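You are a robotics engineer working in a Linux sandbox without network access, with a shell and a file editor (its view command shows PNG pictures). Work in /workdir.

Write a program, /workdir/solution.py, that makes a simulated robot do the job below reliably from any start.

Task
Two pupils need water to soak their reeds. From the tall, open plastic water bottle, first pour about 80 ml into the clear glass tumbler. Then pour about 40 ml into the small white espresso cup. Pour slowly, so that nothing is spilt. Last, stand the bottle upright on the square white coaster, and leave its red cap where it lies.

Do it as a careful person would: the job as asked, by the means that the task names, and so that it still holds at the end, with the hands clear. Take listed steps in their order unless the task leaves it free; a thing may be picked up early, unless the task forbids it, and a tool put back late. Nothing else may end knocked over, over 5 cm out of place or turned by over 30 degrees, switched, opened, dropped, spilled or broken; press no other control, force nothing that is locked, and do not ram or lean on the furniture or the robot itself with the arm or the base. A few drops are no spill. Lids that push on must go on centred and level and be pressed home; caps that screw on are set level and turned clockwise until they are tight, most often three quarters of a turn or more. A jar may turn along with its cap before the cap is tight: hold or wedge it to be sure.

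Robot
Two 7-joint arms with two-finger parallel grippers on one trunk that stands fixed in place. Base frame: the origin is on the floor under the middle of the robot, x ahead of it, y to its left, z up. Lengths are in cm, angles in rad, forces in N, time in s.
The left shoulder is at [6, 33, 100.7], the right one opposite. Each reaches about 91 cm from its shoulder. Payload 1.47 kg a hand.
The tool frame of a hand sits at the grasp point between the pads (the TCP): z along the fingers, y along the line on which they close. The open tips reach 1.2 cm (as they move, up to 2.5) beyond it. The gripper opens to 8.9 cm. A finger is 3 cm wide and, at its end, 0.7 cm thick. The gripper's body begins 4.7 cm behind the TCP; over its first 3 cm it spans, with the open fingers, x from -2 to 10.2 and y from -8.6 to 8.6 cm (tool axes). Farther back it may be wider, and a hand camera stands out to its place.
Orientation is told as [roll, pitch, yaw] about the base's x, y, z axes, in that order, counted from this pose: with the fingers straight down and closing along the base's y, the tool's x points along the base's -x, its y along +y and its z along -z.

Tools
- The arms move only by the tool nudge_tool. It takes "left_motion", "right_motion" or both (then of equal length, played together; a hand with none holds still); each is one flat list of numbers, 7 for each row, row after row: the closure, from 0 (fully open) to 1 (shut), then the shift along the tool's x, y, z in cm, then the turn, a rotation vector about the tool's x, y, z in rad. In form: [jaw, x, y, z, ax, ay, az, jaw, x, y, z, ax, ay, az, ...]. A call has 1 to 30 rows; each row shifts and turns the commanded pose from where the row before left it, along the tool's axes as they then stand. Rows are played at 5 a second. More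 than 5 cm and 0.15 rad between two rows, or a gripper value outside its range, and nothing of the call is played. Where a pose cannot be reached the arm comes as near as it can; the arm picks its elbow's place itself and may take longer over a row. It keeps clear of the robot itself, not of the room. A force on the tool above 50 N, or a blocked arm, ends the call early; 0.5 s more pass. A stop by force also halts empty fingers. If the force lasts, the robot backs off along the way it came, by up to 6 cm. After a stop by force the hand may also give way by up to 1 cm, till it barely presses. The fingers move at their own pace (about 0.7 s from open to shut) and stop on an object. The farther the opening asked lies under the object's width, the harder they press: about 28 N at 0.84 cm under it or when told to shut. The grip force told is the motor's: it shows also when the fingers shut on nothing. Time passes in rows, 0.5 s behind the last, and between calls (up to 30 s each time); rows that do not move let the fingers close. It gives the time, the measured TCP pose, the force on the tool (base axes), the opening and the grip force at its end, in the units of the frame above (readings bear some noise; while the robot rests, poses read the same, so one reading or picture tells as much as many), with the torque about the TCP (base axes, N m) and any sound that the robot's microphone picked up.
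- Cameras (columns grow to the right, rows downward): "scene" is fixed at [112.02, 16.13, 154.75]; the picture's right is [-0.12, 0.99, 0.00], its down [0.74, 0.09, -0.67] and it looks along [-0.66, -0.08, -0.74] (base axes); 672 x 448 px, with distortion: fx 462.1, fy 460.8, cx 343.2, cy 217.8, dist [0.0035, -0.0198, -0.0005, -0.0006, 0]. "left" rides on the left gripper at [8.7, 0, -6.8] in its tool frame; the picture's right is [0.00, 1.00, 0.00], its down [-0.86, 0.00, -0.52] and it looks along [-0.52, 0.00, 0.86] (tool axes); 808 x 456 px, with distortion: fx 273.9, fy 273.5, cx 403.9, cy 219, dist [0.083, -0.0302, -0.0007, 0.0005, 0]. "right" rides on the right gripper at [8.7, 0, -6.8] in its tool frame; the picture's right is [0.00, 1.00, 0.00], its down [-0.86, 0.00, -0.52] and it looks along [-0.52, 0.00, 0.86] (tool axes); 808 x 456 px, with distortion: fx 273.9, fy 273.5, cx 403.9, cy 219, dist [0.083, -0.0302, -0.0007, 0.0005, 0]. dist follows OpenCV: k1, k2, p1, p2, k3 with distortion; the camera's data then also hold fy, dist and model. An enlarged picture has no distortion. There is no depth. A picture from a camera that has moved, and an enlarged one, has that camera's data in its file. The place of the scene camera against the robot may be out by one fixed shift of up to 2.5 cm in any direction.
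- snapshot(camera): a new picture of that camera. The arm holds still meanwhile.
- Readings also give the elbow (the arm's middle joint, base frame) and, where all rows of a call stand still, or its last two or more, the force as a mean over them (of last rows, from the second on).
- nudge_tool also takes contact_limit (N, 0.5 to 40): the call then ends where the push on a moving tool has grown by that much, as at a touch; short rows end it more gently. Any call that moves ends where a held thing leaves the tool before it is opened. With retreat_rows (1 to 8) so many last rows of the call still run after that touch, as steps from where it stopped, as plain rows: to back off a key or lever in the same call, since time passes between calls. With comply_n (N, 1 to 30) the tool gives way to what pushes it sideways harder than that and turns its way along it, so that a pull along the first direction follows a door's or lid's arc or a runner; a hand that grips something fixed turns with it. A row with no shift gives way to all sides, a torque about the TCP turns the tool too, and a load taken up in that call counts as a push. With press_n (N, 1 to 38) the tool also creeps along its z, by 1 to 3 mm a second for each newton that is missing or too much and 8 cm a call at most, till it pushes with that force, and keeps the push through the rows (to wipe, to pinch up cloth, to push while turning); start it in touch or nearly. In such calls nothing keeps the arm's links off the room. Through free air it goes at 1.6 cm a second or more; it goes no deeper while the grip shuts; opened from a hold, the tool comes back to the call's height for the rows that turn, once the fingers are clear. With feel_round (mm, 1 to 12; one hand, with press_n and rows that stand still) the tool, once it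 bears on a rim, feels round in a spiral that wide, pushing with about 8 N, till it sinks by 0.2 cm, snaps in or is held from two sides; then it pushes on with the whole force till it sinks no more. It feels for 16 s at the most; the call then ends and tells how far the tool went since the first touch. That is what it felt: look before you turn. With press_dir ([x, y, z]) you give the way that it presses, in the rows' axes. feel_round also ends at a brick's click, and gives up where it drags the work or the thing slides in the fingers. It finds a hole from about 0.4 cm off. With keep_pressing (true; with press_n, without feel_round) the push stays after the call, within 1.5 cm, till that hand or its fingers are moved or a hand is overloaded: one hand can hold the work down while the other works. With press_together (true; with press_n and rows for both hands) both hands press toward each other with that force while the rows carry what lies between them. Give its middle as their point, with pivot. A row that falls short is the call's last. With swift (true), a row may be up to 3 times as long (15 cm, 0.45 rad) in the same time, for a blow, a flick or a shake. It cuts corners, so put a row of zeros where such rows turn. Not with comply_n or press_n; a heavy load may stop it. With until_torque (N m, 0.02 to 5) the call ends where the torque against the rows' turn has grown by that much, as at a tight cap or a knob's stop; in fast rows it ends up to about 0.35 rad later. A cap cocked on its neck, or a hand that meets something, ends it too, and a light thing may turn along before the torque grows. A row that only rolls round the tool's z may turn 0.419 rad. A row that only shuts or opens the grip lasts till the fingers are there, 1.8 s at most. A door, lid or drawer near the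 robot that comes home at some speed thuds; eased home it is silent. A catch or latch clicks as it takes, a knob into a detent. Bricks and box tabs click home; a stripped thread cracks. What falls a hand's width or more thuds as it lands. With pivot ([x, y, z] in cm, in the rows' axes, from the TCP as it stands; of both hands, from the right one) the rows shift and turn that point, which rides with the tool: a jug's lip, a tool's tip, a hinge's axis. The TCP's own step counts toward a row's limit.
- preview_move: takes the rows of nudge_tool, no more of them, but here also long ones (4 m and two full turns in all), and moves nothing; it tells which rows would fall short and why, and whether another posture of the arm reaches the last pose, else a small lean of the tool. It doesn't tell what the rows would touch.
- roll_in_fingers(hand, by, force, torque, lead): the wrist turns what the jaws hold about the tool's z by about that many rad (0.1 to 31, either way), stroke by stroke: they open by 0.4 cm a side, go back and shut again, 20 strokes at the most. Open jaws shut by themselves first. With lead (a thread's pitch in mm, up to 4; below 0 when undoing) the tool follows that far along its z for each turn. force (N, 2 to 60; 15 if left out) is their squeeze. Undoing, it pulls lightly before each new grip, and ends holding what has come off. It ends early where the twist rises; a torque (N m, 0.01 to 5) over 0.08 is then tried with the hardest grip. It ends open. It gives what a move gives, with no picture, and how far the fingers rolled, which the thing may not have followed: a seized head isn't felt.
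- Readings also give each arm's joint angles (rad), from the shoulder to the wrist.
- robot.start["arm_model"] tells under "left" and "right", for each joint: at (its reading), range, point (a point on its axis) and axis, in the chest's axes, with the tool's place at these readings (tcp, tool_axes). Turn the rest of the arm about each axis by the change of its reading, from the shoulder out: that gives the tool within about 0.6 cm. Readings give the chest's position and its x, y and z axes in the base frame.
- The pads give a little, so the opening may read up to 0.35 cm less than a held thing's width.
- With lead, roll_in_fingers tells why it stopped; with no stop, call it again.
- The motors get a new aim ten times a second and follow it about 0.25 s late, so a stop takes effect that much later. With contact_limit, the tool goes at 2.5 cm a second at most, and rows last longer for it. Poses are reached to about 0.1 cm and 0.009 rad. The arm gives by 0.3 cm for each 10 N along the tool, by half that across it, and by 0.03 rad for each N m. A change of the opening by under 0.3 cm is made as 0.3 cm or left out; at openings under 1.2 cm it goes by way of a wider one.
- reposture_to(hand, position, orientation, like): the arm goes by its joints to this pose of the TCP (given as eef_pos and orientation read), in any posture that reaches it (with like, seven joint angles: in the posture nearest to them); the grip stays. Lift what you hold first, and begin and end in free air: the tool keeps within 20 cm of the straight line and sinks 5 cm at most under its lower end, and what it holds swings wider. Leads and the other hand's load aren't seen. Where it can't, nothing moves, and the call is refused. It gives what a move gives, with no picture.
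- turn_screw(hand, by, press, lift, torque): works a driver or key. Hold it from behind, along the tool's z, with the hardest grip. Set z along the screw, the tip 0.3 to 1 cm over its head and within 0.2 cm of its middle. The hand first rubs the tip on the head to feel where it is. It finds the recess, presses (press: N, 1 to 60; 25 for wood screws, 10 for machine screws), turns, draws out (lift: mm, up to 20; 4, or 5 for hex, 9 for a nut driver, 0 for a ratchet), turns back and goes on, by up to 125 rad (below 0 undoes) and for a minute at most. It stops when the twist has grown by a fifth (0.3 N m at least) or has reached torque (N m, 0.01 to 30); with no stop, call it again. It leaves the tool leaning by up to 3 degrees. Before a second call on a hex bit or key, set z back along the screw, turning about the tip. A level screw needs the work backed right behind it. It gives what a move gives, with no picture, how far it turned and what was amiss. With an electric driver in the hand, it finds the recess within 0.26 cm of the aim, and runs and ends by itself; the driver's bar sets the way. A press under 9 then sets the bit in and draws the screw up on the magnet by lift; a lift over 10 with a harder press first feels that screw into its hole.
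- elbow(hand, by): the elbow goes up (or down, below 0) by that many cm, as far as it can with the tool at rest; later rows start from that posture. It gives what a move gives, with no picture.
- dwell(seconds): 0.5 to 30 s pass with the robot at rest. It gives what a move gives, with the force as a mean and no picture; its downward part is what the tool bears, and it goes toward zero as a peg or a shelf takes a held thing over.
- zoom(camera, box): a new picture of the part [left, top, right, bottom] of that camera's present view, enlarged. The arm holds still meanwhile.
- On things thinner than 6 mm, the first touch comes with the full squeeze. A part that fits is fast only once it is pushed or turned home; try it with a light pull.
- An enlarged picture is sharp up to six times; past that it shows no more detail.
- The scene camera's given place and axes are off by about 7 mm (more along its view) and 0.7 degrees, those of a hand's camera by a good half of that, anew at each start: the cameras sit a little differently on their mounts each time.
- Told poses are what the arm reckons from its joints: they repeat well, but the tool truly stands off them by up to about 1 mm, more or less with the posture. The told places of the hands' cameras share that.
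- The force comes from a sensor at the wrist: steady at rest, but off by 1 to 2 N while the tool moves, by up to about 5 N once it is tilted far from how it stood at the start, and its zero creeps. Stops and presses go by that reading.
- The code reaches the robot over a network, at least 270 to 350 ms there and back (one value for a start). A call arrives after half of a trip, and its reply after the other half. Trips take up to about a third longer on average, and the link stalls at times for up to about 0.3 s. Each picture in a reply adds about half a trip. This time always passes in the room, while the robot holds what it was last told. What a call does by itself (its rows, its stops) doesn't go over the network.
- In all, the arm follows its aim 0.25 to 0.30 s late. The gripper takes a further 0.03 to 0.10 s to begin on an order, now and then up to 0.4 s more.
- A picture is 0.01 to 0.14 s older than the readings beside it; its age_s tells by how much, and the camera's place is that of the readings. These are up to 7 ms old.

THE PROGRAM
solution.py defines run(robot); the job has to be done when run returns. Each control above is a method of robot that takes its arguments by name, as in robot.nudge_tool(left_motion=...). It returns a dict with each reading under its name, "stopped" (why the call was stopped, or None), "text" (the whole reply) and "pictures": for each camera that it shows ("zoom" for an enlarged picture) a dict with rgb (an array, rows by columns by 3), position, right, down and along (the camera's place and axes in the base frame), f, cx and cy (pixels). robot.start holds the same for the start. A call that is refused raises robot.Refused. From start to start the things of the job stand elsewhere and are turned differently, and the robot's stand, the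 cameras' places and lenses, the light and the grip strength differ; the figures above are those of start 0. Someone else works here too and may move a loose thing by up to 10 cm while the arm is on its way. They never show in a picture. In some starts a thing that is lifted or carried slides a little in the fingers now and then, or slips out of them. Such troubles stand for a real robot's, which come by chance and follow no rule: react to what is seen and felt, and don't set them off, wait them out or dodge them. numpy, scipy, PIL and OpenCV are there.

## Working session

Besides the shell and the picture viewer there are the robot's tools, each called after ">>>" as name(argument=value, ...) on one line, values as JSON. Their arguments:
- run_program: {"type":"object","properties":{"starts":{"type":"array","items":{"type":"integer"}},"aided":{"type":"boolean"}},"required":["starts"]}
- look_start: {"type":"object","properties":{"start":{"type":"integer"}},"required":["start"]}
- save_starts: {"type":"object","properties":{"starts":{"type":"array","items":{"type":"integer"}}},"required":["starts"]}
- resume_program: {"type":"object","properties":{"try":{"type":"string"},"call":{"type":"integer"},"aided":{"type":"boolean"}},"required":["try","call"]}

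Start 0 reads:
time_s: 0.0
left_eef_pos: [35.07, 17.44, 115.79]
left_orientation: [0.0, 0.0, 0.0]
left_contact_force: [0.0, 0.0, 0.0]
left_wrist_torque: [0.0, 0.0, 0.0]
left_opening: 8.88
left_gripper_force: 0.1
left_joint angles: [1.203, -0.531, -0.471, 1.913, -0.234, 1.707, -2.386]
left_elbow: [4.29, 43.91, 128.32]
right_eef_pos: [37.4, -11.77, 117.29]
right_orientation: [0.0, 0.0, -0.002]
right_contact_force: [0.0, 0.0, 0.0]
right_wrist_torque: [0.0, 0.0, 0.0]
right_opening: 8.88
right_gripper_force: 0.1
right_joint angles: [0.881, -0.281, -0.227, 1.726, -0.063, 1.688, -2.484]
right_elbow: [4.9, -36.18, 130.28]
chest position: [-0.01, 0.01, 100.71]
chest axes: [[1.0, 0.0, 0.0], [0.0, 1.0, 0.0], [0.0, 0.0, 1.0]]
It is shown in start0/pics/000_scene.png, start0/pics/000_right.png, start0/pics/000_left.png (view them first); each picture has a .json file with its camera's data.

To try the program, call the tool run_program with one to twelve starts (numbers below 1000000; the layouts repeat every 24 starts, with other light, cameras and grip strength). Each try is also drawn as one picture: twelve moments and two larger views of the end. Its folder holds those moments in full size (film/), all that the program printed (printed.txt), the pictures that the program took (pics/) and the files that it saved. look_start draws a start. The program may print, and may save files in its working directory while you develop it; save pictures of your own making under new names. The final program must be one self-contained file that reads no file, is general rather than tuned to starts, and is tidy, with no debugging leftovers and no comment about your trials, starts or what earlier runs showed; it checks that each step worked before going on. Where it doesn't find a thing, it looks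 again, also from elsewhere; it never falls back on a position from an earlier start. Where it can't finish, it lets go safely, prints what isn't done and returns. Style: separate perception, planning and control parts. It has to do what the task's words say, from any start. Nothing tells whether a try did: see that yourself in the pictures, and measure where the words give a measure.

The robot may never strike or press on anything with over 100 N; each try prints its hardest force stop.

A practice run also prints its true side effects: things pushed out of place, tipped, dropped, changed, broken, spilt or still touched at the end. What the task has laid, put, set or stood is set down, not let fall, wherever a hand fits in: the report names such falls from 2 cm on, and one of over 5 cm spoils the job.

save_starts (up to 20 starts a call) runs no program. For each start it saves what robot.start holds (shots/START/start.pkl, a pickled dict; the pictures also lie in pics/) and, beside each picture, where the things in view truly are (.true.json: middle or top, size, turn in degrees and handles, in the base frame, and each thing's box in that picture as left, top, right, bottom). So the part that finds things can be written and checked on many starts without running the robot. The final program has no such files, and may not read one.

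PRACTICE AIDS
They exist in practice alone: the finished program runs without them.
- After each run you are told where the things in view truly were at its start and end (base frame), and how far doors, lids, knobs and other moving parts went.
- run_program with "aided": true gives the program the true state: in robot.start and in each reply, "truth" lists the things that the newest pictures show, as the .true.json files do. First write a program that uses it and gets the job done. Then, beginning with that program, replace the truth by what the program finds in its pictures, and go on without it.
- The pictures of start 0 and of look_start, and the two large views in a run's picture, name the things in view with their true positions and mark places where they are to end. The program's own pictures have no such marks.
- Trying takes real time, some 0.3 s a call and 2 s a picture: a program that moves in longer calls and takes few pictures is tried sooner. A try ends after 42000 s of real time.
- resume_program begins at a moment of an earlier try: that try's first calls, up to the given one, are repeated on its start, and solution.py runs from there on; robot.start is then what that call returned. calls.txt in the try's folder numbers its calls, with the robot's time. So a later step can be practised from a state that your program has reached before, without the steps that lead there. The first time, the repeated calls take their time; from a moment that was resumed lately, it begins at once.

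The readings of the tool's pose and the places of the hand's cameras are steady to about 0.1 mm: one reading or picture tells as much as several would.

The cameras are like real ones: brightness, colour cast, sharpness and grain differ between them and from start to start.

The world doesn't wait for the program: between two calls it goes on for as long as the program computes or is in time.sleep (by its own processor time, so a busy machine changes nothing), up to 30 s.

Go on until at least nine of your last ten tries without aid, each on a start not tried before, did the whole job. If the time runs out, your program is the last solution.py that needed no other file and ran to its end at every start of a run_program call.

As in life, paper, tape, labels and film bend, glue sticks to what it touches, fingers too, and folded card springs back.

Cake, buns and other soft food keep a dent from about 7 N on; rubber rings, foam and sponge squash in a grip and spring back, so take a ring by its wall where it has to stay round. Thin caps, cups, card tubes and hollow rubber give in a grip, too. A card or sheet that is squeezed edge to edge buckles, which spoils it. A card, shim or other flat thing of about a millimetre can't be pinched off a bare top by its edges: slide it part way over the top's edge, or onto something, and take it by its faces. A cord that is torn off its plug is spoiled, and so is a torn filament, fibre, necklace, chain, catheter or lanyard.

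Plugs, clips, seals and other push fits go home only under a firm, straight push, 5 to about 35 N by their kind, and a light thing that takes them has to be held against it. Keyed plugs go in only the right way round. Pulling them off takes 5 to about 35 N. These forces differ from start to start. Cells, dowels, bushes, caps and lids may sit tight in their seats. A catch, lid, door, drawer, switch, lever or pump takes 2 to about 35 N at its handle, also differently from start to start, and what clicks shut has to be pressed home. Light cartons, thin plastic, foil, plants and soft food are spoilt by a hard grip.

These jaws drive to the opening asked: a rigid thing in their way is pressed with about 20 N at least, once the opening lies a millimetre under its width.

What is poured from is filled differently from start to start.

```bash
cd /workdir; ls -laR . | head -50; cat start0/pics/*.json; nproc; free -g; python3 -c "import cv2, scipy, numpy; print(cv2.__version__, scipy.__version__, numpy.__version__)"
```

```text
.:
total 16
drwxr-xr-x  4 agent agent 4096 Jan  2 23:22 .
drwxr-xr-x 22 root  root  4096 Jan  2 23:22 ..
drwxr-xr-x  2 agent agent 4096 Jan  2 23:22 pics
drwxr-xr-x  3 agent agent 4096 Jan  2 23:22 start0

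./pics:
total 8
drwxr-xr-x 2 agent agent 4096 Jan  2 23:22 .
drwxr-xr-x 4 agent agent 4096 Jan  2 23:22 ..

./start0:
total 12
drwxr-xr-x 3 agent agent 4096 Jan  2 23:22 .
drwxr-xr-x 4 agent agent 4096 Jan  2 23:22 ..
drwxr-xr-x 2 agent agent 4096 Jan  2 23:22 pics

./start0/pics:
total 1376
drwxr-xr-x 2 agent agent   4096 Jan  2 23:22 .
drwxr-xr-x 3 agent agent   4096 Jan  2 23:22 ..
-rw-r--r-- 1 agent agent    270 Jan  1  1970 000_left.json
-rw-r--r-- 1 agent agent 453320 Jan  1  1970 000_left.png
-rw-r--r-- 1 agent agent    273 Jan  1  1970 000_right.json
-rw-r--r-- 1 agent agent 478018 Jan  1  1970 000_right.png
-rw-r--r-- 1 agent agent    277 Jan  1  1970 000_scene.json
-rw-r--r-- 1 agent agent 453587 Jan  1  1970 000_scene.png
{"position": [26.44, 17.48, 122.6], "right": [-0.0002, 1.0, -0.0003], "down": [0.8548, 0.0003, 0.519], "along": [0.519, -0.0002, -0.8548], "f": 273.9, "cx": 403.9, "cy": 219.0, "fy": 273.5, "dist": [0.083, -0.0302, -0.0007, 0.0005, 0], "model": "radial", "age_s": 0.024}{"position": [28.77, -11.82, 124.13], "right": [0.0008, 1.0, 0.0001], "down": [0.8548, -0.0008, 0.5191], "along": [0.5191, -0.0003, -0.8548], "f": 273.9, "cx": 403.9, "cy": 219.0, "fy": 273.5, "dist": [0.083, -0.0302, -0.0007, 0.0005, 0], "model": "radial", "age_s": 0.018}{"position": [112.02, 16.13, 154.75], "right": [-0.1187, 0.9929, 0.0], "down": [0.7384, 0.0883, -0.6686], "along": [-0.6639, -0.0794, -0.7436], "f": 462.1, "cx": 343.2, "cy": 217.8, "fy": 460.8, "dist": [0.0035, -0.0198, -0.0005, -0.0006, 0], "model": "radial", "age_s": 0.042}2
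               total        used        free      shared  buff/cache   available
Mem:               3           0           3           0           0           3
Swap:              0           0           0
4.12.0 1.16.1 2.3.5
```

View /workdir/start0/pics/000_scene.png

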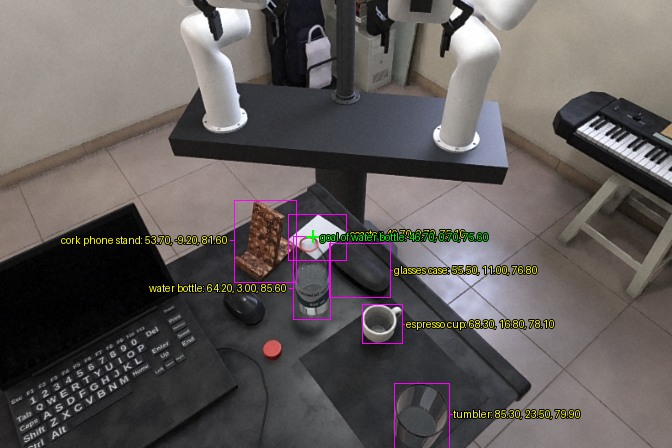

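View /workdir/start0/pics/000_right.png

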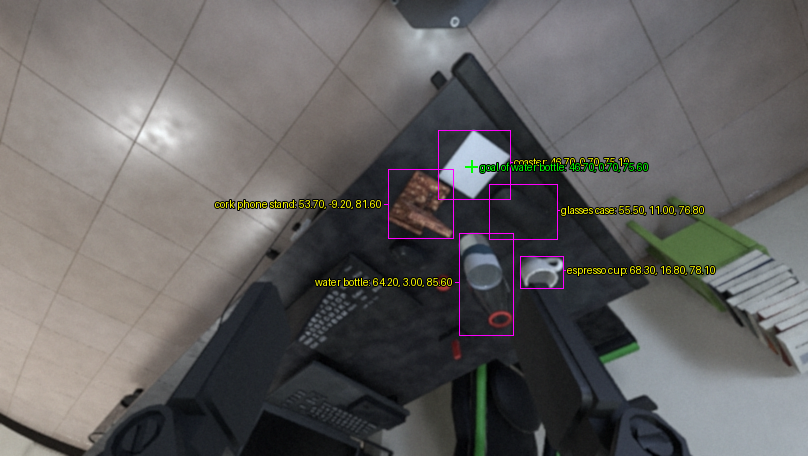

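View /workdir/start0/pics/000_left.png

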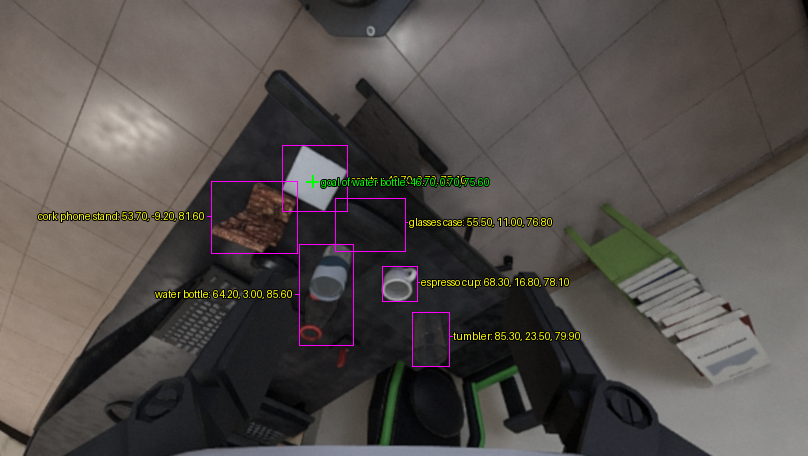

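>>> save_starts(starts=[0,1,2,3,4,5,6,7,8,9,10,11])

```text
shots/0: start.pkl, pics/000_scene.true.json, pics/000_right.true.json, pics/000_left.true.json
shots/1: start.pkl, pics/000_scene.true.json, pics/000_right.true.json, pics/000_left.true.json
shots/2: start.pkl, pics/000_scene.true.json, pics/000_right.true.json, pics/000_left.true.json
shots/3: start.pkl, pics/000_scene.true.json, pics/000_right.true.json, pics/000_left.true.json
shots/4: start.pkl, pics/000_scene.true.json, pics/000_right.true.json, pics/000_left.true.json
shots/5: start.pkl, pics/000_scene.true.json, pics/000_right.true.json, pics/000_left.true.json
shots/6: start.pkl, pics/000_scene.true.json, pics/000_right.true.json, pics/000_left.true.json
shots/7: start.pkl, pics/000_scene.true.json, pics/000_right.true.json, pics/000_left.true.json
shots/8: start.pkl, pics/000_scene.true.json, pics/000_right.true.json, pics/000_left.true.json
shots/9: start.pkl, pics/000_scene.true.json, pics/000_right.true.json, pics/000_left.true.json
shots/10: start.pkl, pics/000_scene.true.json, pics/000_right.true.json, pics/000_left.true.json
shots/11: start.pkl, pics/000_scene.true.json, pics/000_right.true.json, pics/000_left.true.json
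```

```bash
cd /workdir; ls -la shots/0 shots/0/pics; cat shots/0/pics/000_scene.true.json; echo; cat shots/1/pics/000_scene.true.json; echo; python3 -c "
import pickle
d=pickle.load(open('shots/0/start.pkl','rb'))
for k,v in d.items():
    if k=='pictures':
        for c,p in v.items():
            print(c,{a:(b if a!='rgb' else b.shape) for a,b in p.items()})
    else: print(k,repr(v))
"
```

```text
shots/0:
total 3060
drwxr-xr-x  3 agent agent    4096 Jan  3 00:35 .
drwxr-xr-x 14 agent agent    4096 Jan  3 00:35 ..
drwxr-xr-x  2 agent agent    4096 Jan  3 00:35 pics
-rw-r--r--  1 agent agent 3118855 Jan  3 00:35 start.pkl

shots/0/pics:
total 1424
drwxr-xr-x 2 agent agent   4096 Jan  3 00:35 .
drwxr-xr-x 3 agent agent   4096 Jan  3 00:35 ..
-rw-r--r-- 1 agent agent    270 Jan  1  1970 000_left.json
-rw-r--r-- 1 agent agent 463512 Jan  1  1970 000_left.png
-rw-r--r-- 1 agent agent   1032 Jan  1  1970 000_left.true.json
-rw-r--r-- 1 agent agent    273 Jan  1  1970 000_right.json
-rw-r--r-- 1 agent agent 493606 Jan  1  1970 000_right.png
-rw-r--r-- 1 agent agent   1003 Jan  1  1970 000_right.true.json
-rw-r--r-- 1 agent agent    277 Jan  1  1970 000_scene.json
-rw-r--r-- 1 agent agent 458831 Jan  1  1970 000_scene.png
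-rw-r--r-- 1 agent agent   1032 Jan  1  1970 000_scene.true.json
{"time_s": 0.0, "things": [{"name": "water bottle", "centre": [64.2, 3.0, 85.6], "size": [6.2, 6.2, 21.3], "yaw": 117.0, "tilt": 0, "foot_top_z": [75.0, 96.3], "box": [293, 236, 330, 319]}, {"name": "tumbler", "centre": [85.3, 23.5, 79.9], "size": [8.0, 7.8, 9.2], "yaw": 139.0, "tilt": 0, "foot_top_z": [75.3, 84.5], "box": [394, 383, 449, 451]}, {"name": "espresso cup", "centre": [68.3, 16.8, 78.1], "size": [8.4, 6.0, 5.6], "yaw": 133.0, "tilt": 0, "foot_top_z": [75.3, 80.9], "handles": [[65.7, 19.6, 79.0]], "box": [362, 304, 402, 343]}, {"name": "coaster", "centre": [46.7, 0.7, 75.1], "size": [8.5, 10.0, 0.3], "yaw": 57.0, "tilt": 0, "foot_top_z": [75.0, 75.3], "box": [288, 214, 346, 260]}, {"name": "cork phone stand", "centre": [53.7, -9.2, 81.6], "size": [7.5, 11.0, 13.2], "yaw": 60.0, "tilt": 0, "foot_top_z": [75.0, 88.2], "box": [234, 200, 296, 282]}, {"name": "glasses case", "centre": [55.5, 11.0, 76.8], "size": [15.0, 6.0, 3.6], "yaw": 53.0, "tilt": 0, "foot_top_z": [75.0, 78.6], "box": [329, 243, 390, 297]}]}
{"time_s": 0.0, "things": [{"name": "water bottle", "centre": [64.3, -3.8, 85.6], "size": [6.2, 6.2, 21.3], "yaw": -166.0, "tilt": 0, "foot_top_z": [75.0, 96.3], "box": [274, 143, 313, 235]}, {"name": "tumbler", "centre": [77.1, 10.8, 79.9], "size": [8.0, 7.8, 9.2], "yaw": 119.0, "tilt": 0, "foot_top_z": [75.3, 84.5], "box": [210, 256, 263, 321]}, {"name": "espresso cup", "centre": [86.0, 21.0, 78.1], "size": [8.4, 6.0, 5.6], "yaw": 101.0, "tilt": 0, "foot_top_z": [75.3, 80.9], "handles": [[85.3, 24.7, 78.9]], "box": [168, 332, 211, 386]}, {"name": "coaster", "centre": [50.2, -2.8, 75.1], "size": [8.5, 10.0, 0.3], "yaw": 57.0, "tilt": 0, "foot_top_z": [75.0, 75.3], "box": [338, 190, 399, 236]},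 {"name": "cork phone stand", "centre": [57.3, -12.7, 81.6], "size": [7.5, 11.0, 13.2], "yaw": 60.0, "tilt": 0, "foot_top_z": [75.0, 88.2], "box": [294, 126, 353, 201]}, {"name": "glasses case", "centre": [59.0, 7.4, 76.8], "size": [15.0, 6.0, 3.6], "yaw": 53.0, "tilt": 0, "foot_top_z": [75.0, 78.6], "box": [312, 224, 362, 298]}, {"name": "computer mouse", "centre": [70.0, -14.1, 76.8], "size": [6.0, 10.2, 3.6], "yaw": 145.0, "tilt": 0, "foot_top_z": [75.0, 78.6], "box": [241, 165, 277, 207]}]}
stopped None
text 'time_s: 0.0\nleft_eef_pos: [35.07, 17.44, 115.79]\nleft_orientation: [0.0, 0.0, 0.0]\nleft_contact_force: [0.0, 0.0, 0.0]\nleft_wrist_torque: [0.0, 0.0, 0.0]\nleft_opening: 8.88\nleft_gripper_force: 0.1\nleft_joint angles: [1.203, -0.531, -0.471, 1.913, -0.234, 1.707, -2.386]\nleft_elbow: [4.29, 43.91, 128.32]\nright_eef_pos: [37.4, -11.77, 117.29]\nright_orientation: [0.0, 0.0, -0.002]\nright_contact_force: [0.0, 0.0, 0.0]\nright_wrist_torque: [0.0, 0.0, 0.0]\nright_opening: 8.88\nright_gripper_force: 0.1\nright_joint angles: [0.881, -0.281, -0.227, 1.726, -0.063, 1.688, -2.484]\nright_elbow: [4.9, -36.18, 130.28]\nchest position: [-0.01, 0.01, 100.71]\nchest axes: [[1.0, 0.0, 0.0], [0.0, 1.0, 0.0], [0.0, 0.0, 1.0]]'
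time_s 0.0
left_eef_pos [35.07, 17.44, 115.79]
left_orientation [0.0, 0.0, 0.0]
left_contact_force [0.0, 0.0, 0.0]
left_wrist_torque [0.0, 0.0, 0.0]
left_opening 8.88
left_gripper_force 0.1
left_joint angles [1.203, -0.531, -0.471, 1.913, -0.234, 1.707, -2.386]
left_elbow [4.29, 43.91, 128.32]
right_eef_pos [37.4, -11.77, 117.29]
right_orientation [0.0, 0.0, -0.002]
right_contact_force [0.0, 0.0, 0.0]
right_wrist_torque [0.0, 0.0, 0.0]
right_opening 8.88
right_gripper_force 0.1
right_joint angles [0.881, -0.281, -0.227, 1.726, -0.063, 1.688, -2.484]
right_elbow [4.9, -36.18, 130.28]
chest position [-0.01, 0.01, 100.71]
chest axes [[1.0, 0.0, 0.0], [0.0, 1.0, 0.0], [0.0, 0.0, 1.0]]
scene {'position': array([112.02,  16.13, 154.75]), 'right': array([-0.1187,  0.9929,  0.    ]), 'down': array([ 0.7384,  0.0883, -0.6686]), 'along': array([-0.6639, -0.0794, -0.7436]), 'f': 462.1, 'cx': 343.2, 'cy': 217.8, 'fy': 460.8, 'dist': array([ 0.0035, -0.0198, -0.0005, -0.0006,  0.    ]), 'model': 'radial', 'age_s': 0.042, 'rgb': (448, 672, 3)}
right {'position': array([ 28.77, -11.82, 124.13]), 'right': array([8.e-04, 1.e+00, 1.e-04]), 'down': array([ 8.548e-01, -8.000e-04,  5.191e-01]), 'along': array([ 5.191e-01, -3.000e-04, -8.548e-01]), 'f': 273.9, 'cx': 403.9, 'cy': 219.0, 'fy': 273.5, 'dist': array([ 0.083 , -0.0302, -0.0007,  0.0005,  0.    ]), 'model': 'radial', 'age_s': 0.018, 'rgb': (456, 808, 3)}
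left {'position': array([ 26.44,  17.48, 122.6 ]), 'right': array([-2.e-04,  1.e+00, -3.e-04]), 'down': array([8.548e-01, 3.000e-04, 5.190e-01]), 'along': array([ 5.190e-01, -2.000e-04, -8.548e-01]), 'f': 273.9, 'cx': 403.9, 'cy': 219.0, 'fy': 273.5, 'dist': array([ 0.083 , -0.0302, -0.0007,  0.0005,  0.    ]), 'model': 'radial', 'age_s': 0.024, 'rgb': (456, 808, 3)}
arm_model {'left': {'at': [1.20201, -0.53058, -0.47124, 1.91253, -0.23405, 1.70641, -2.38569], 'range': [[-3.05433, 3.05433], [-2.02458, 2.05949], [-3.05433, 3.05433], [-0.05236, 3.15905], [-3.05433, 3.05433], [-1.65806, 3.10669], [-3.05433, 3.05433]], 'point': [[6.0, 33.0, 0.0], [6.0, 33.0, 0.0], [0.66, 46.83, 25.27], [4.33, 43.93, 27.64], [29.52, 22.67, 39.76], [29.52, 22.67, 39.76], [35.06, 17.45, 30.06]], 'axis': [[0.0, 0.0, -1.0], [0.9328, 0.3605, 0.0], [0.1824, -0.472, -0.8625], [0.6899, 0.6865, -0.2298], [-0.7212, 0.6793, -0.1357], [0.6857, 0.7279, 0.0], [-0.0004, 0.0004, 1.0]], 'slides': [False, False, False, False, False, False, False], 'tcp': [35.06, 17.45, 15.08], 'tool_axes': [[-1.0, -0.0003, -0.0004], [-0.0003, 1.0, -0.0004], [0.0004, -0.0004, -1.0]]}, 'right': {'at': [0.88209, -0.28117, -0.22672, 1.72683, -0.06301, 1.68861, -2.48395], 'range': [[-3.05433, 3.05433], [-2.02458, 2.05949], [-3.05433, 3.05433], [-0.05236, 3.15905], [-3.05433, 3.05433], [-1.65806, 3.10669], [-3.05433, 3.05433]], 'point': [[6.0, -33.0, 0.0], [6.0, -33.0, 0.0], [0.83, -39.28, 28.15], [4.87, -36.23, 29.57], [31.38, -16.41, 41.28], [31.38, -16.41, 41.28], [37.41, -11.77, 31.58]], 'axis': [[0.0, 0.0, 1.0], [-0.772, 0.6356, 0.0], [-0.1763, -0.2142, 0.9607], [-0.6151, 0.786, 0.0624], [0.7866, 0.6062, 0.1177], [-0.6104, 0.7921, -0.0002], [0.0003, 0.0, -1.0]], 'slides': [False, False, False, False, False, False, False], 'tcp':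 [37.41, -11.77, 16.6], 'tool_axes': [[-1.0, 0.001, -0.0003], [0.001, 1.0, 0.0], [0.0003, 0.0, -1.0]]}}
```

```bash
cd /workdir; mkdir -p dev; cat > dev/mont.py <<'E'
import sys,cv2,numpy as np
def mont(files,out,cols=2,scale=1.0,labels=None):
    ims=[cv2.imread(f) if isinstance(f,str) else f for f in files]
    ims=[cv2.resize(i,None,fx=scale,fy=scale,interpolation=cv2.INTER_AREA if scale<1 else cv2.INTER_CUBIC) for i in ims]
    h=max(i.shape[0] for i in ims);w=max(i.shape[1] for i in ims)
    rows=(len(ims)+cols-1)//cols
    M=np.zeros((rows*h,cols*w,3),np.uint8)
    for k,i in enumerate(ims):
        M[k//cols*h:k//cols*h+i.shape[0],k%cols*w:k%cols*w+i.shape[1]]=i
        lab=labels[k] if labels else (files[k] if isinstance(files[k],str) else '')
        cv2.putText(M,lab[-40:],(k%cols*w+3,k//cols*h+14),0,0.45,(0,255,255),1)
    cv2.imwrite(out,M)
if __name__=='__main__':
    mont(sys.argv[4:],sys.argv[1],int(sys.argv[2]),float(sys.argv[3]))
E
python3 dev/mont.py dev/m1.png 3 1 shots/{0,1,2,3,4,5}/pics/000_scene.png; python3 dev/mont.py dev/m2.png 3 1 shots/{6,7,8,9,10,11}/pics/000_scene.png
```

```text
(no output)
```

View /workdir/dev/m1.png

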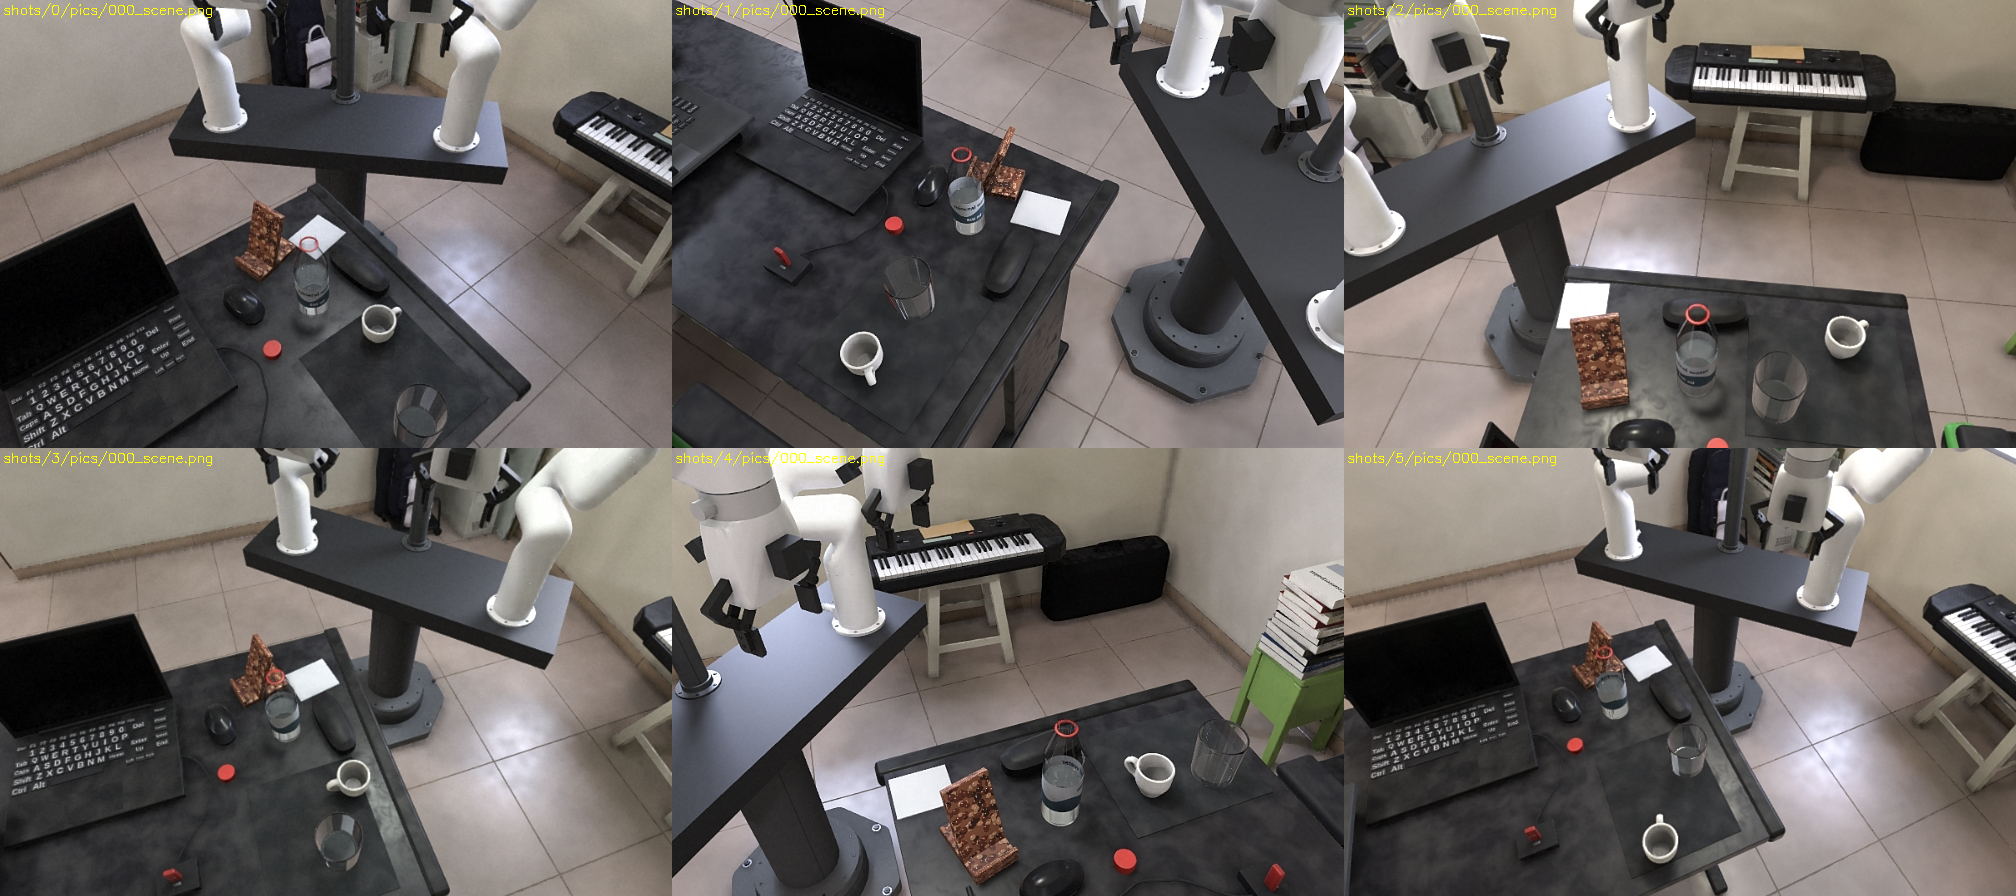

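View /workdir/dev/m2.png

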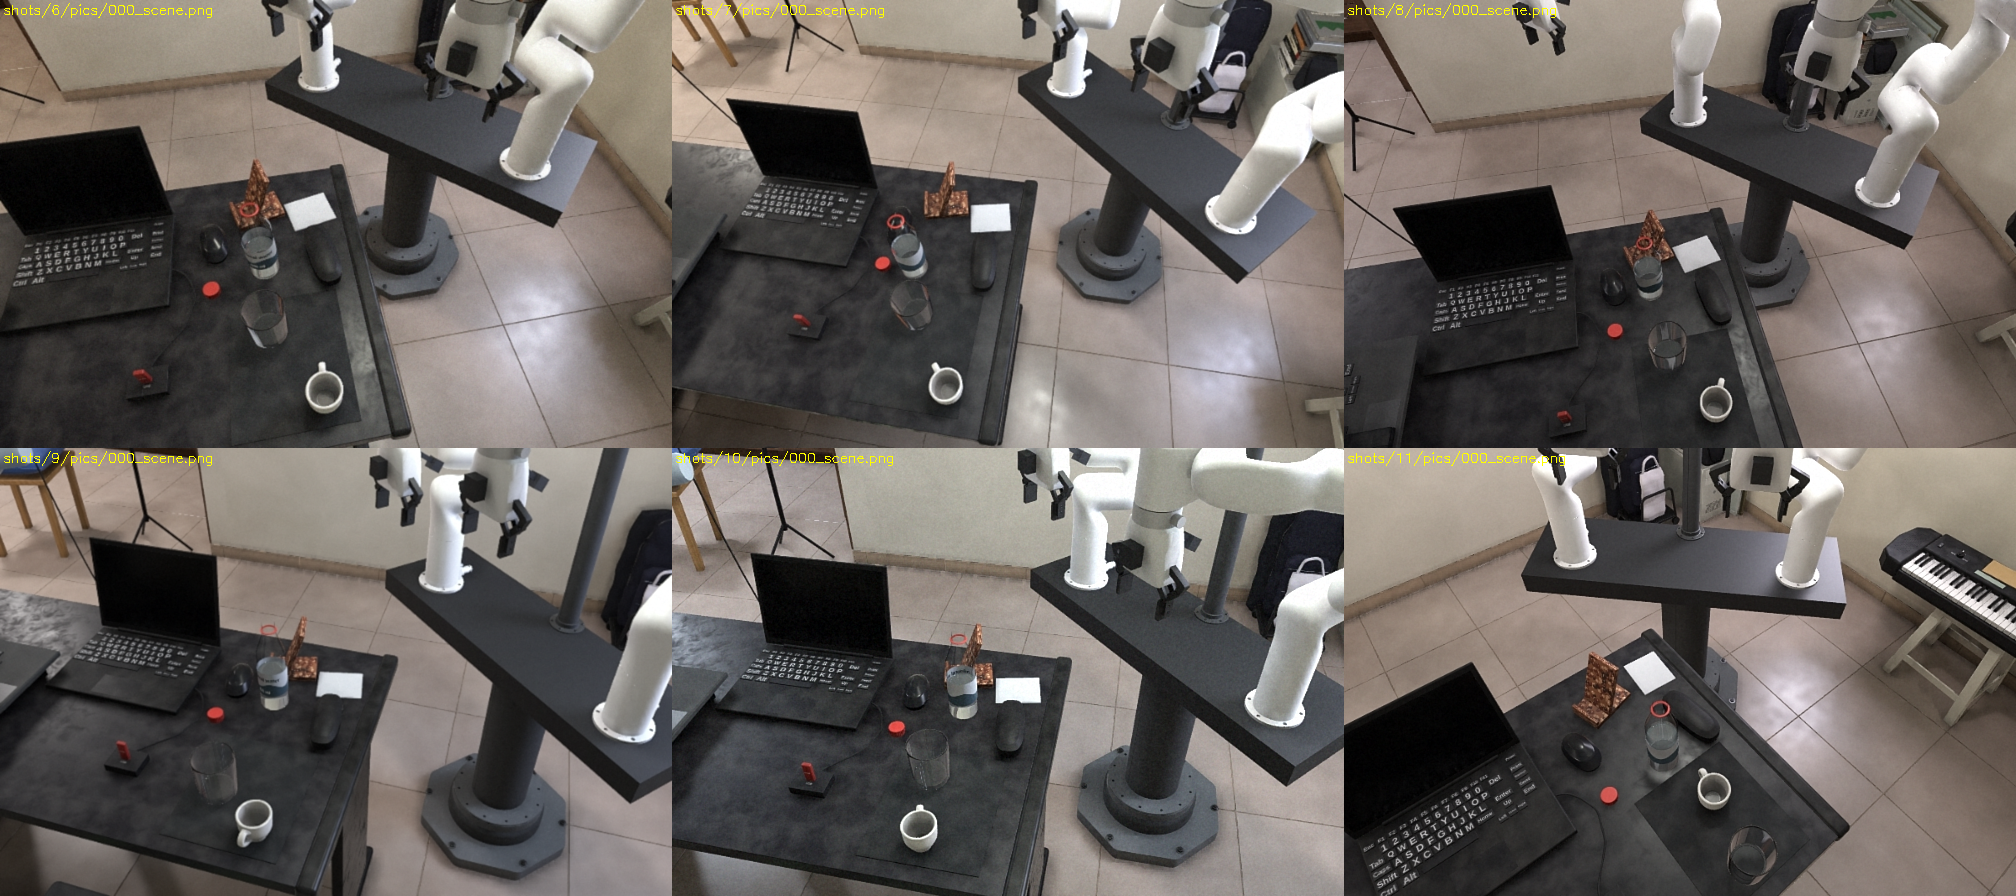

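```bash
cd /workdir; cat > dev/truth.py <<'E'
import json,pickle,glob,os,numpy as np
def truth(s):
    T={}
    for c in ('scene','left','right'):
        for t in json.load(open(f'/workdir/shots/{s}/pics/000_{c}.true.json'))['things']:
            T[t['name']]=t
    return T
def start(s): return pickle.load(open(f'/workdir/shots/{s}/start.pkl','rb'))
if __name__=='__main__':
  for s in sorted(int(x) for x in os.listdir('/workdir/shots')):
    T=truth(s); d=start(s)
    print(s,d['left_eef_pos'],d['right_eef_pos'],d['left_orientation'],d['chest position'],d['pictures']['scene']['position'],d['pictures']['scene']['f'],d['pictures']['left']['f'],d['pictures']['left']['rgb'].shape)
    for n,t in T.items(): print('    ',n,t['centre'],t['size'],t['yaw'],t['foot_top_z'])
E
python3 dev/truth.py; python3 dev/mont.py dev/m1.png 2 1 shots/{1,2,3,4,5,6}/pics/000_left.png
```

```text
0 [35.07, 17.44, 115.79] [37.4, -11.77, 117.29] [0.0, 0.0, 0.0] [-0.01, 0.01, 100.71] [112.02  16.13 154.75] 462.1 273.9 (456, 808, 3)
     water bottle [64.2, 3.0, 85.6] [6.2, 6.2, 21.3] 117.0 [75.0, 96.3]
     tumbler [85.3, 23.5, 79.9] [8.0, 7.8, 9.2] 139.0 [75.3, 84.5]
     espresso cup [68.3, 16.8, 78.1] [8.4, 6.0, 5.6] 133.0 [75.3, 80.9]
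     coaster [46.7, 0.7, 75.1] [8.5, 10.0, 0.3] 57.0 [75.0, 75.3]
     cork phone stand [53.7, -9.2, 81.6] [7.5, 11.0, 13.2] 60.0 [75.0, 88.2]
     glasses case [55.5, 11.0, 76.8] [15.0, 6.0, 3.6] 53.0 [75.0, 78.6]
1 [33.26, 20.54, 118.57] [37.66, -10.71, 107.64] [0.0, 0.0, -0.002] [-0.01, 0.02, 100.71] [ 71.14  57.94 160.77] 552.4 273.9 (456, 808, 3)
     water bottle [64.3, -3.8, 85.6] [6.2, 6.2, 21.3] -166.0 [75.0, 96.3]
     tumbler [77.1, 10.8, 79.9] [8.0, 7.8, 9.2] 119.0 [75.3, 84.5]
     espresso cup [86.0, 21.0, 78.1] [8.4, 6.0, 5.6] 101.0 [75.3, 80.9]
     coaster [50.2, -2.8, 75.1] [8.5, 10.0, 0.3] 57.0 [75.0, 75.3]
     cork phone stand [57.3, -12.7, 81.6] [7.5, 11.0, 13.2] 60.0 [75.0, 88.2]
     glasses case [59.0, 7.4, 76.8] [15.0, 6.0, 3.6] 53.0 [75.0, 78.6]
     computer mouse [70.0, -14.1, 76.8] [6.0, 10.2, 3.6] 145.0 [75.0, 78.6]
2 [35.08, 17.41, 112.79] [36.76, -13.48, 113.99] [0.0, 0.002, 0.002] [0.01, 0.02, 100.7] [103.9  -28.41 154.69] 528.9 273.9 (456, 808, 3)
     water bottle [74.6, -1.5, 85.6] [6.2, 6.2, 21.3] 18.0 [75.0, 96.3]
     tumbler [85.3, 5.9, 79.9] [8.0, 7.8, 9.2] 14.0 [75.3, 84.5]
     espresso cup [85.8, 22.4, 78.1] [8.4, 6.0, 5.6] 83.0 [75.3, 80.9]
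     coaster [50.1, -8.1, 75.1] [8.5, 10.0, 0.3] 51.0 [75.0, 75.3]
     cork phone stand [64.3, -12.7, 81.6] [7.5, 11.0, 13.2] 60.0 [75.0, 88.2]
3 [34.56, 18.42, 116.77] [37.79, -10.22, 116.2] [0.0, 0.0, 0.0] [-0.0, -0.0, 100.7] [100.39  32.   156.78] 439.4 273.9 (456, 808, 3)
     water bottle [64.4, -1.1, 85.6] [6.2, 6.2, 21.3] 7.0 [75.0, 96.3]
     tumbler [81.5, 20.3, 79.9] [8.0, 7.8, 9.2] -57.0 [75.3, 84.5]
     espresso cup [70.2, 16.5, 78.1] [8.4, 6.0, 5.6] -45.0 [75.3, 80.9]
     coaster [50.2, -2.8, 75.1] [8.5, 10.0, 0.3] 57.0 [75.0, 75.3]
     cork phone stand [57.3, -12.7, 81.6] [7.5, 11.0, 13.2] 60.0 [75.0, 88.2]
4 [35.13, 17.29, 110.61] [37.25, -12.01, 111.98] [0.0, 0.0, -0.001] [0.0, 0.0, 100.69] [ 86.36 -48.65 149.78] 549.9 273.9 (456, 808, 3)
     water bottle [69.9, 1.8, 85.6] [6.2, 6.2, 21.3] 135.0 [75.0, 96.3]
     tumbler [90.9, 20.3, 79.9] [8.0, 7.8, 9.2] 132.0 [75.3, 84.5]
     espresso cup [81.1, 12.5, 78.1] [8.4, 6.0, 5.6] 169.0 [75.3, 80.9]
     coaster [47.4, -4.1, 75.1] [8.5, 10.0, 0.3] -45.0 [75.0, 75.3]
     cork phone stand [60.8, -9.2, 81.6] [7.5, 11.0, 13.2] 60.0 [75.0, 88.2]
     glasses case [62.6, 10.9, 76.8] [15.0, 6.0, 3.6] 53.0 [75.0, 78.6]
5 [38.91, 25.01, 109.91] [38.03, -9.17, 116.1] [0.0, 0.0, -0.002] [0.0, -0.01, 100.7] [111.61  32.84 154.55] 416.7 273.9 (456, 808, 3)
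     water bottle [66.0, -3.3, 85.6] [6.2, 6.2, 21.3] -21.0 [75.0, 96.3]
     tumbler [72.7, 17.4, 79.9] [8.0, 7.8, 9.2] 77.0 [75.3, 84.5]
     espresso cup [90.2, 19.4, 78.1] [8.4, 6.0, 5.6] -153.0 [75.3, 80.9]
     coaster [50.2, -2.8, 75.1] [8.5, 10.0, 0.3] 57.0 [75.0, 75.3]
     cork phone stand [57.3, -12.7, 81.6] [7.5, 11.0, 13.2] 60.0 [75.0, 88.2]
     glasses case [59.0, 7.4, 76.8] [15.0, 6.0, 3.6] 53.0 [75.0, 78.6]
6 [39.99, 23.3, 111.09] [36.91, -13.06, 109.73] [-0.002, 0.0, 0.0] [0.01, -0.01, 100.69] [ 99.69  41.22 155.15] 446.5 273.9 (456, 808, 3)
     water bottle [67.9, -1.3, 85.6] [6.2, 6.2, 21.3] 117.0 [75.0, 96.3]
     tumbler [78.4, 9.0, 79.9] [8.0, 7.8, 9.2] -152.0 [75.3, 84.5]
     espresso cup [81.9, 24.7, 78.1] [8.4, 6.0, 5.6] -138.0 [75.3, 80.9]
     coaster [50.2, -2.8, 75.1] [8.5, 10.0, 0.3] 57.0 [75.0, 75.3]
     cork phone stand [57.3, -12.7, 81.6] [7.5, 11.0, 13.2] 60.0 [75.0, 88.2]
     glasses case [59.0, 7.4, 76.8] [15.0, 6.0, 3.6] 53.0 [75.0, 78.6]
7 [34.46, 18.58, 116.32] [38.27, -8.17, 114.59] [0.0, 0.0, 0.0] [0.0, -0.02, 100.7] [ 88.83  49.16 161.46] 415.5 273.9 (456, 808, 3)
     water bottle [79.8, -1.5, 85.6] [6.2, 6.2, 21.3] -27.0 [75.0, 96.3]
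     tumbler [85.0, 9.3, 79.9] [8.0, 7.8, 9.2] -34.0 [75.3, 84.5]
     espresso cup [87.7, 26.1, 78.1] [8.4, 6.0, 5.6] -92.0 [75.3, 80.9]
     coaster [57.3, -2.8, 75.1] [8.5, 10.0, 0.3] 57.0 [75.0, 75.3]
     cork phone stand [64.3, -12.7, 81.6] [7.5, 11.0, 13.2] 60.0 [75.0, 88.2]
8 [35.85, 15.77, 116.91] [38.18, -56.82, 108.38] [0.0, 0.0, 0.0] [-0.01, -0.0, 100.71] [108.97  34.05 165.85] 429.2 273.9 (456, 808, 3)
     water bottle [68.8, -2.8, 85.6] [6.2, 6.2, 21.3] -127.0 [75.0, 96.3]
     tumbler [79.9, 10.3, 79.9] [8.0, 7.8, 9.2] -29.0 [75.3, 84.5]
     espresso cup [83.0, 24.1, 78.1] [8.4, 6.0, 5.6] -164.0 [75.3, 80.9]
     coaster [53.7, 0.7, 75.1] [8.5, 10.0, 0.3] 57.0 [75.0, 75.3]
9 [36.4, 14.64, 117.51] [36.85, -13.24, 111.13] [0.0, 0.0, 0.0] [-0.0, 0.02, 100.68] [105.49  86.96 165.9 ] 616.7 273.9 (456, 808, 3)
     water bottle [68.9, -8.5, 85.6] [6.2, 6.2, 21.3] 116.0 [75.0, 96.3]
     tumbler [88.5, 9.2, 79.9] [8.0, 7.8, 9.2] -161.0 [75.3, 84.5]
     espresso cup [86.8, 22.5, 78.1] [8.4, 6.0, 5.6] 39.0 [75.3, 80.9]
     coaster [53.7, -6.4, 75.1] [8.5, 10.0, 0.3] 57.0 [75.0, 75.3]
     cork phone stand [60.8, -16.3, 81.6] [7.5, 11.0, 13.2] 60.0 [75.0, 88.2]
10 [40.92, 21.75, 109.9] [36.95, -12.9, 112.89] [0.001, 0.002, 0.002] [-0.02, 0.01, 100.7] [108.85  84.64 167.28] 616.7 273.9 (456, 808, 3)
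     water bottle [63.6, -4.1, 85.6] [6.2, 6.2, 21.3] 7.0 [75.0, 96.3]
     tumbler [78.4, 8.7, 79.9] [8.0, 7.8, 9.2] -41.0 [75.3, 84.5]
     espresso cup [86.5, 20.4, 78.1] [8.4, 6.0, 5.6] -118.0 [75.3, 80.9]
     coaster [50.2, -2.8, 75.1] [8.5, 10.0, 0.3] 57.0 [75.0, 75.3]
     cork phone stand [57.3, -12.7, 81.6] [7.5, 11.0, 13.2] 60.0 [75.0, 88.2]
     glasses case [59.0, 7.4, 76.8] [15.0, 6.0, 3.6] 53.0 [75.0, 78.6]
11 [35.76, 15.98, 113.17] [36.36, -14.36, 117.57] [0.002, 0.0, -0.002] [0.0, -0.0, 100.7] [109.2   12.37 159.85] 445.0 273.9 (456, 808, 3)
     water bottle [69.1, 2.9, 85.6] [6.2, 6.2, 21.3] -123.0 [75.0, 96.3]
     tumbler [87.8, 20.8, 79.9] [8.0, 7.8, 9.2] 57.0 [75.3, 84.5]
     espresso cup [75.7, 13.1, 78.1] [8.4, 6.0, 5.6] -146.0 [75.3, 80.9]
     coaster [47.2, -3.7, 75.1] [8.5, 10.0, 0.3] 131.0 [75.0, 75.3]
     cork phone stand [57.3, -12.7, 81.6] [7.5, 11.0, 13.2] 60.0 [75.0, 88.2]
     glasses case [59.0, 7.4, 76.8] [15.0, 6.0, 3.6] 53.0 [75.0, 78.6]
```

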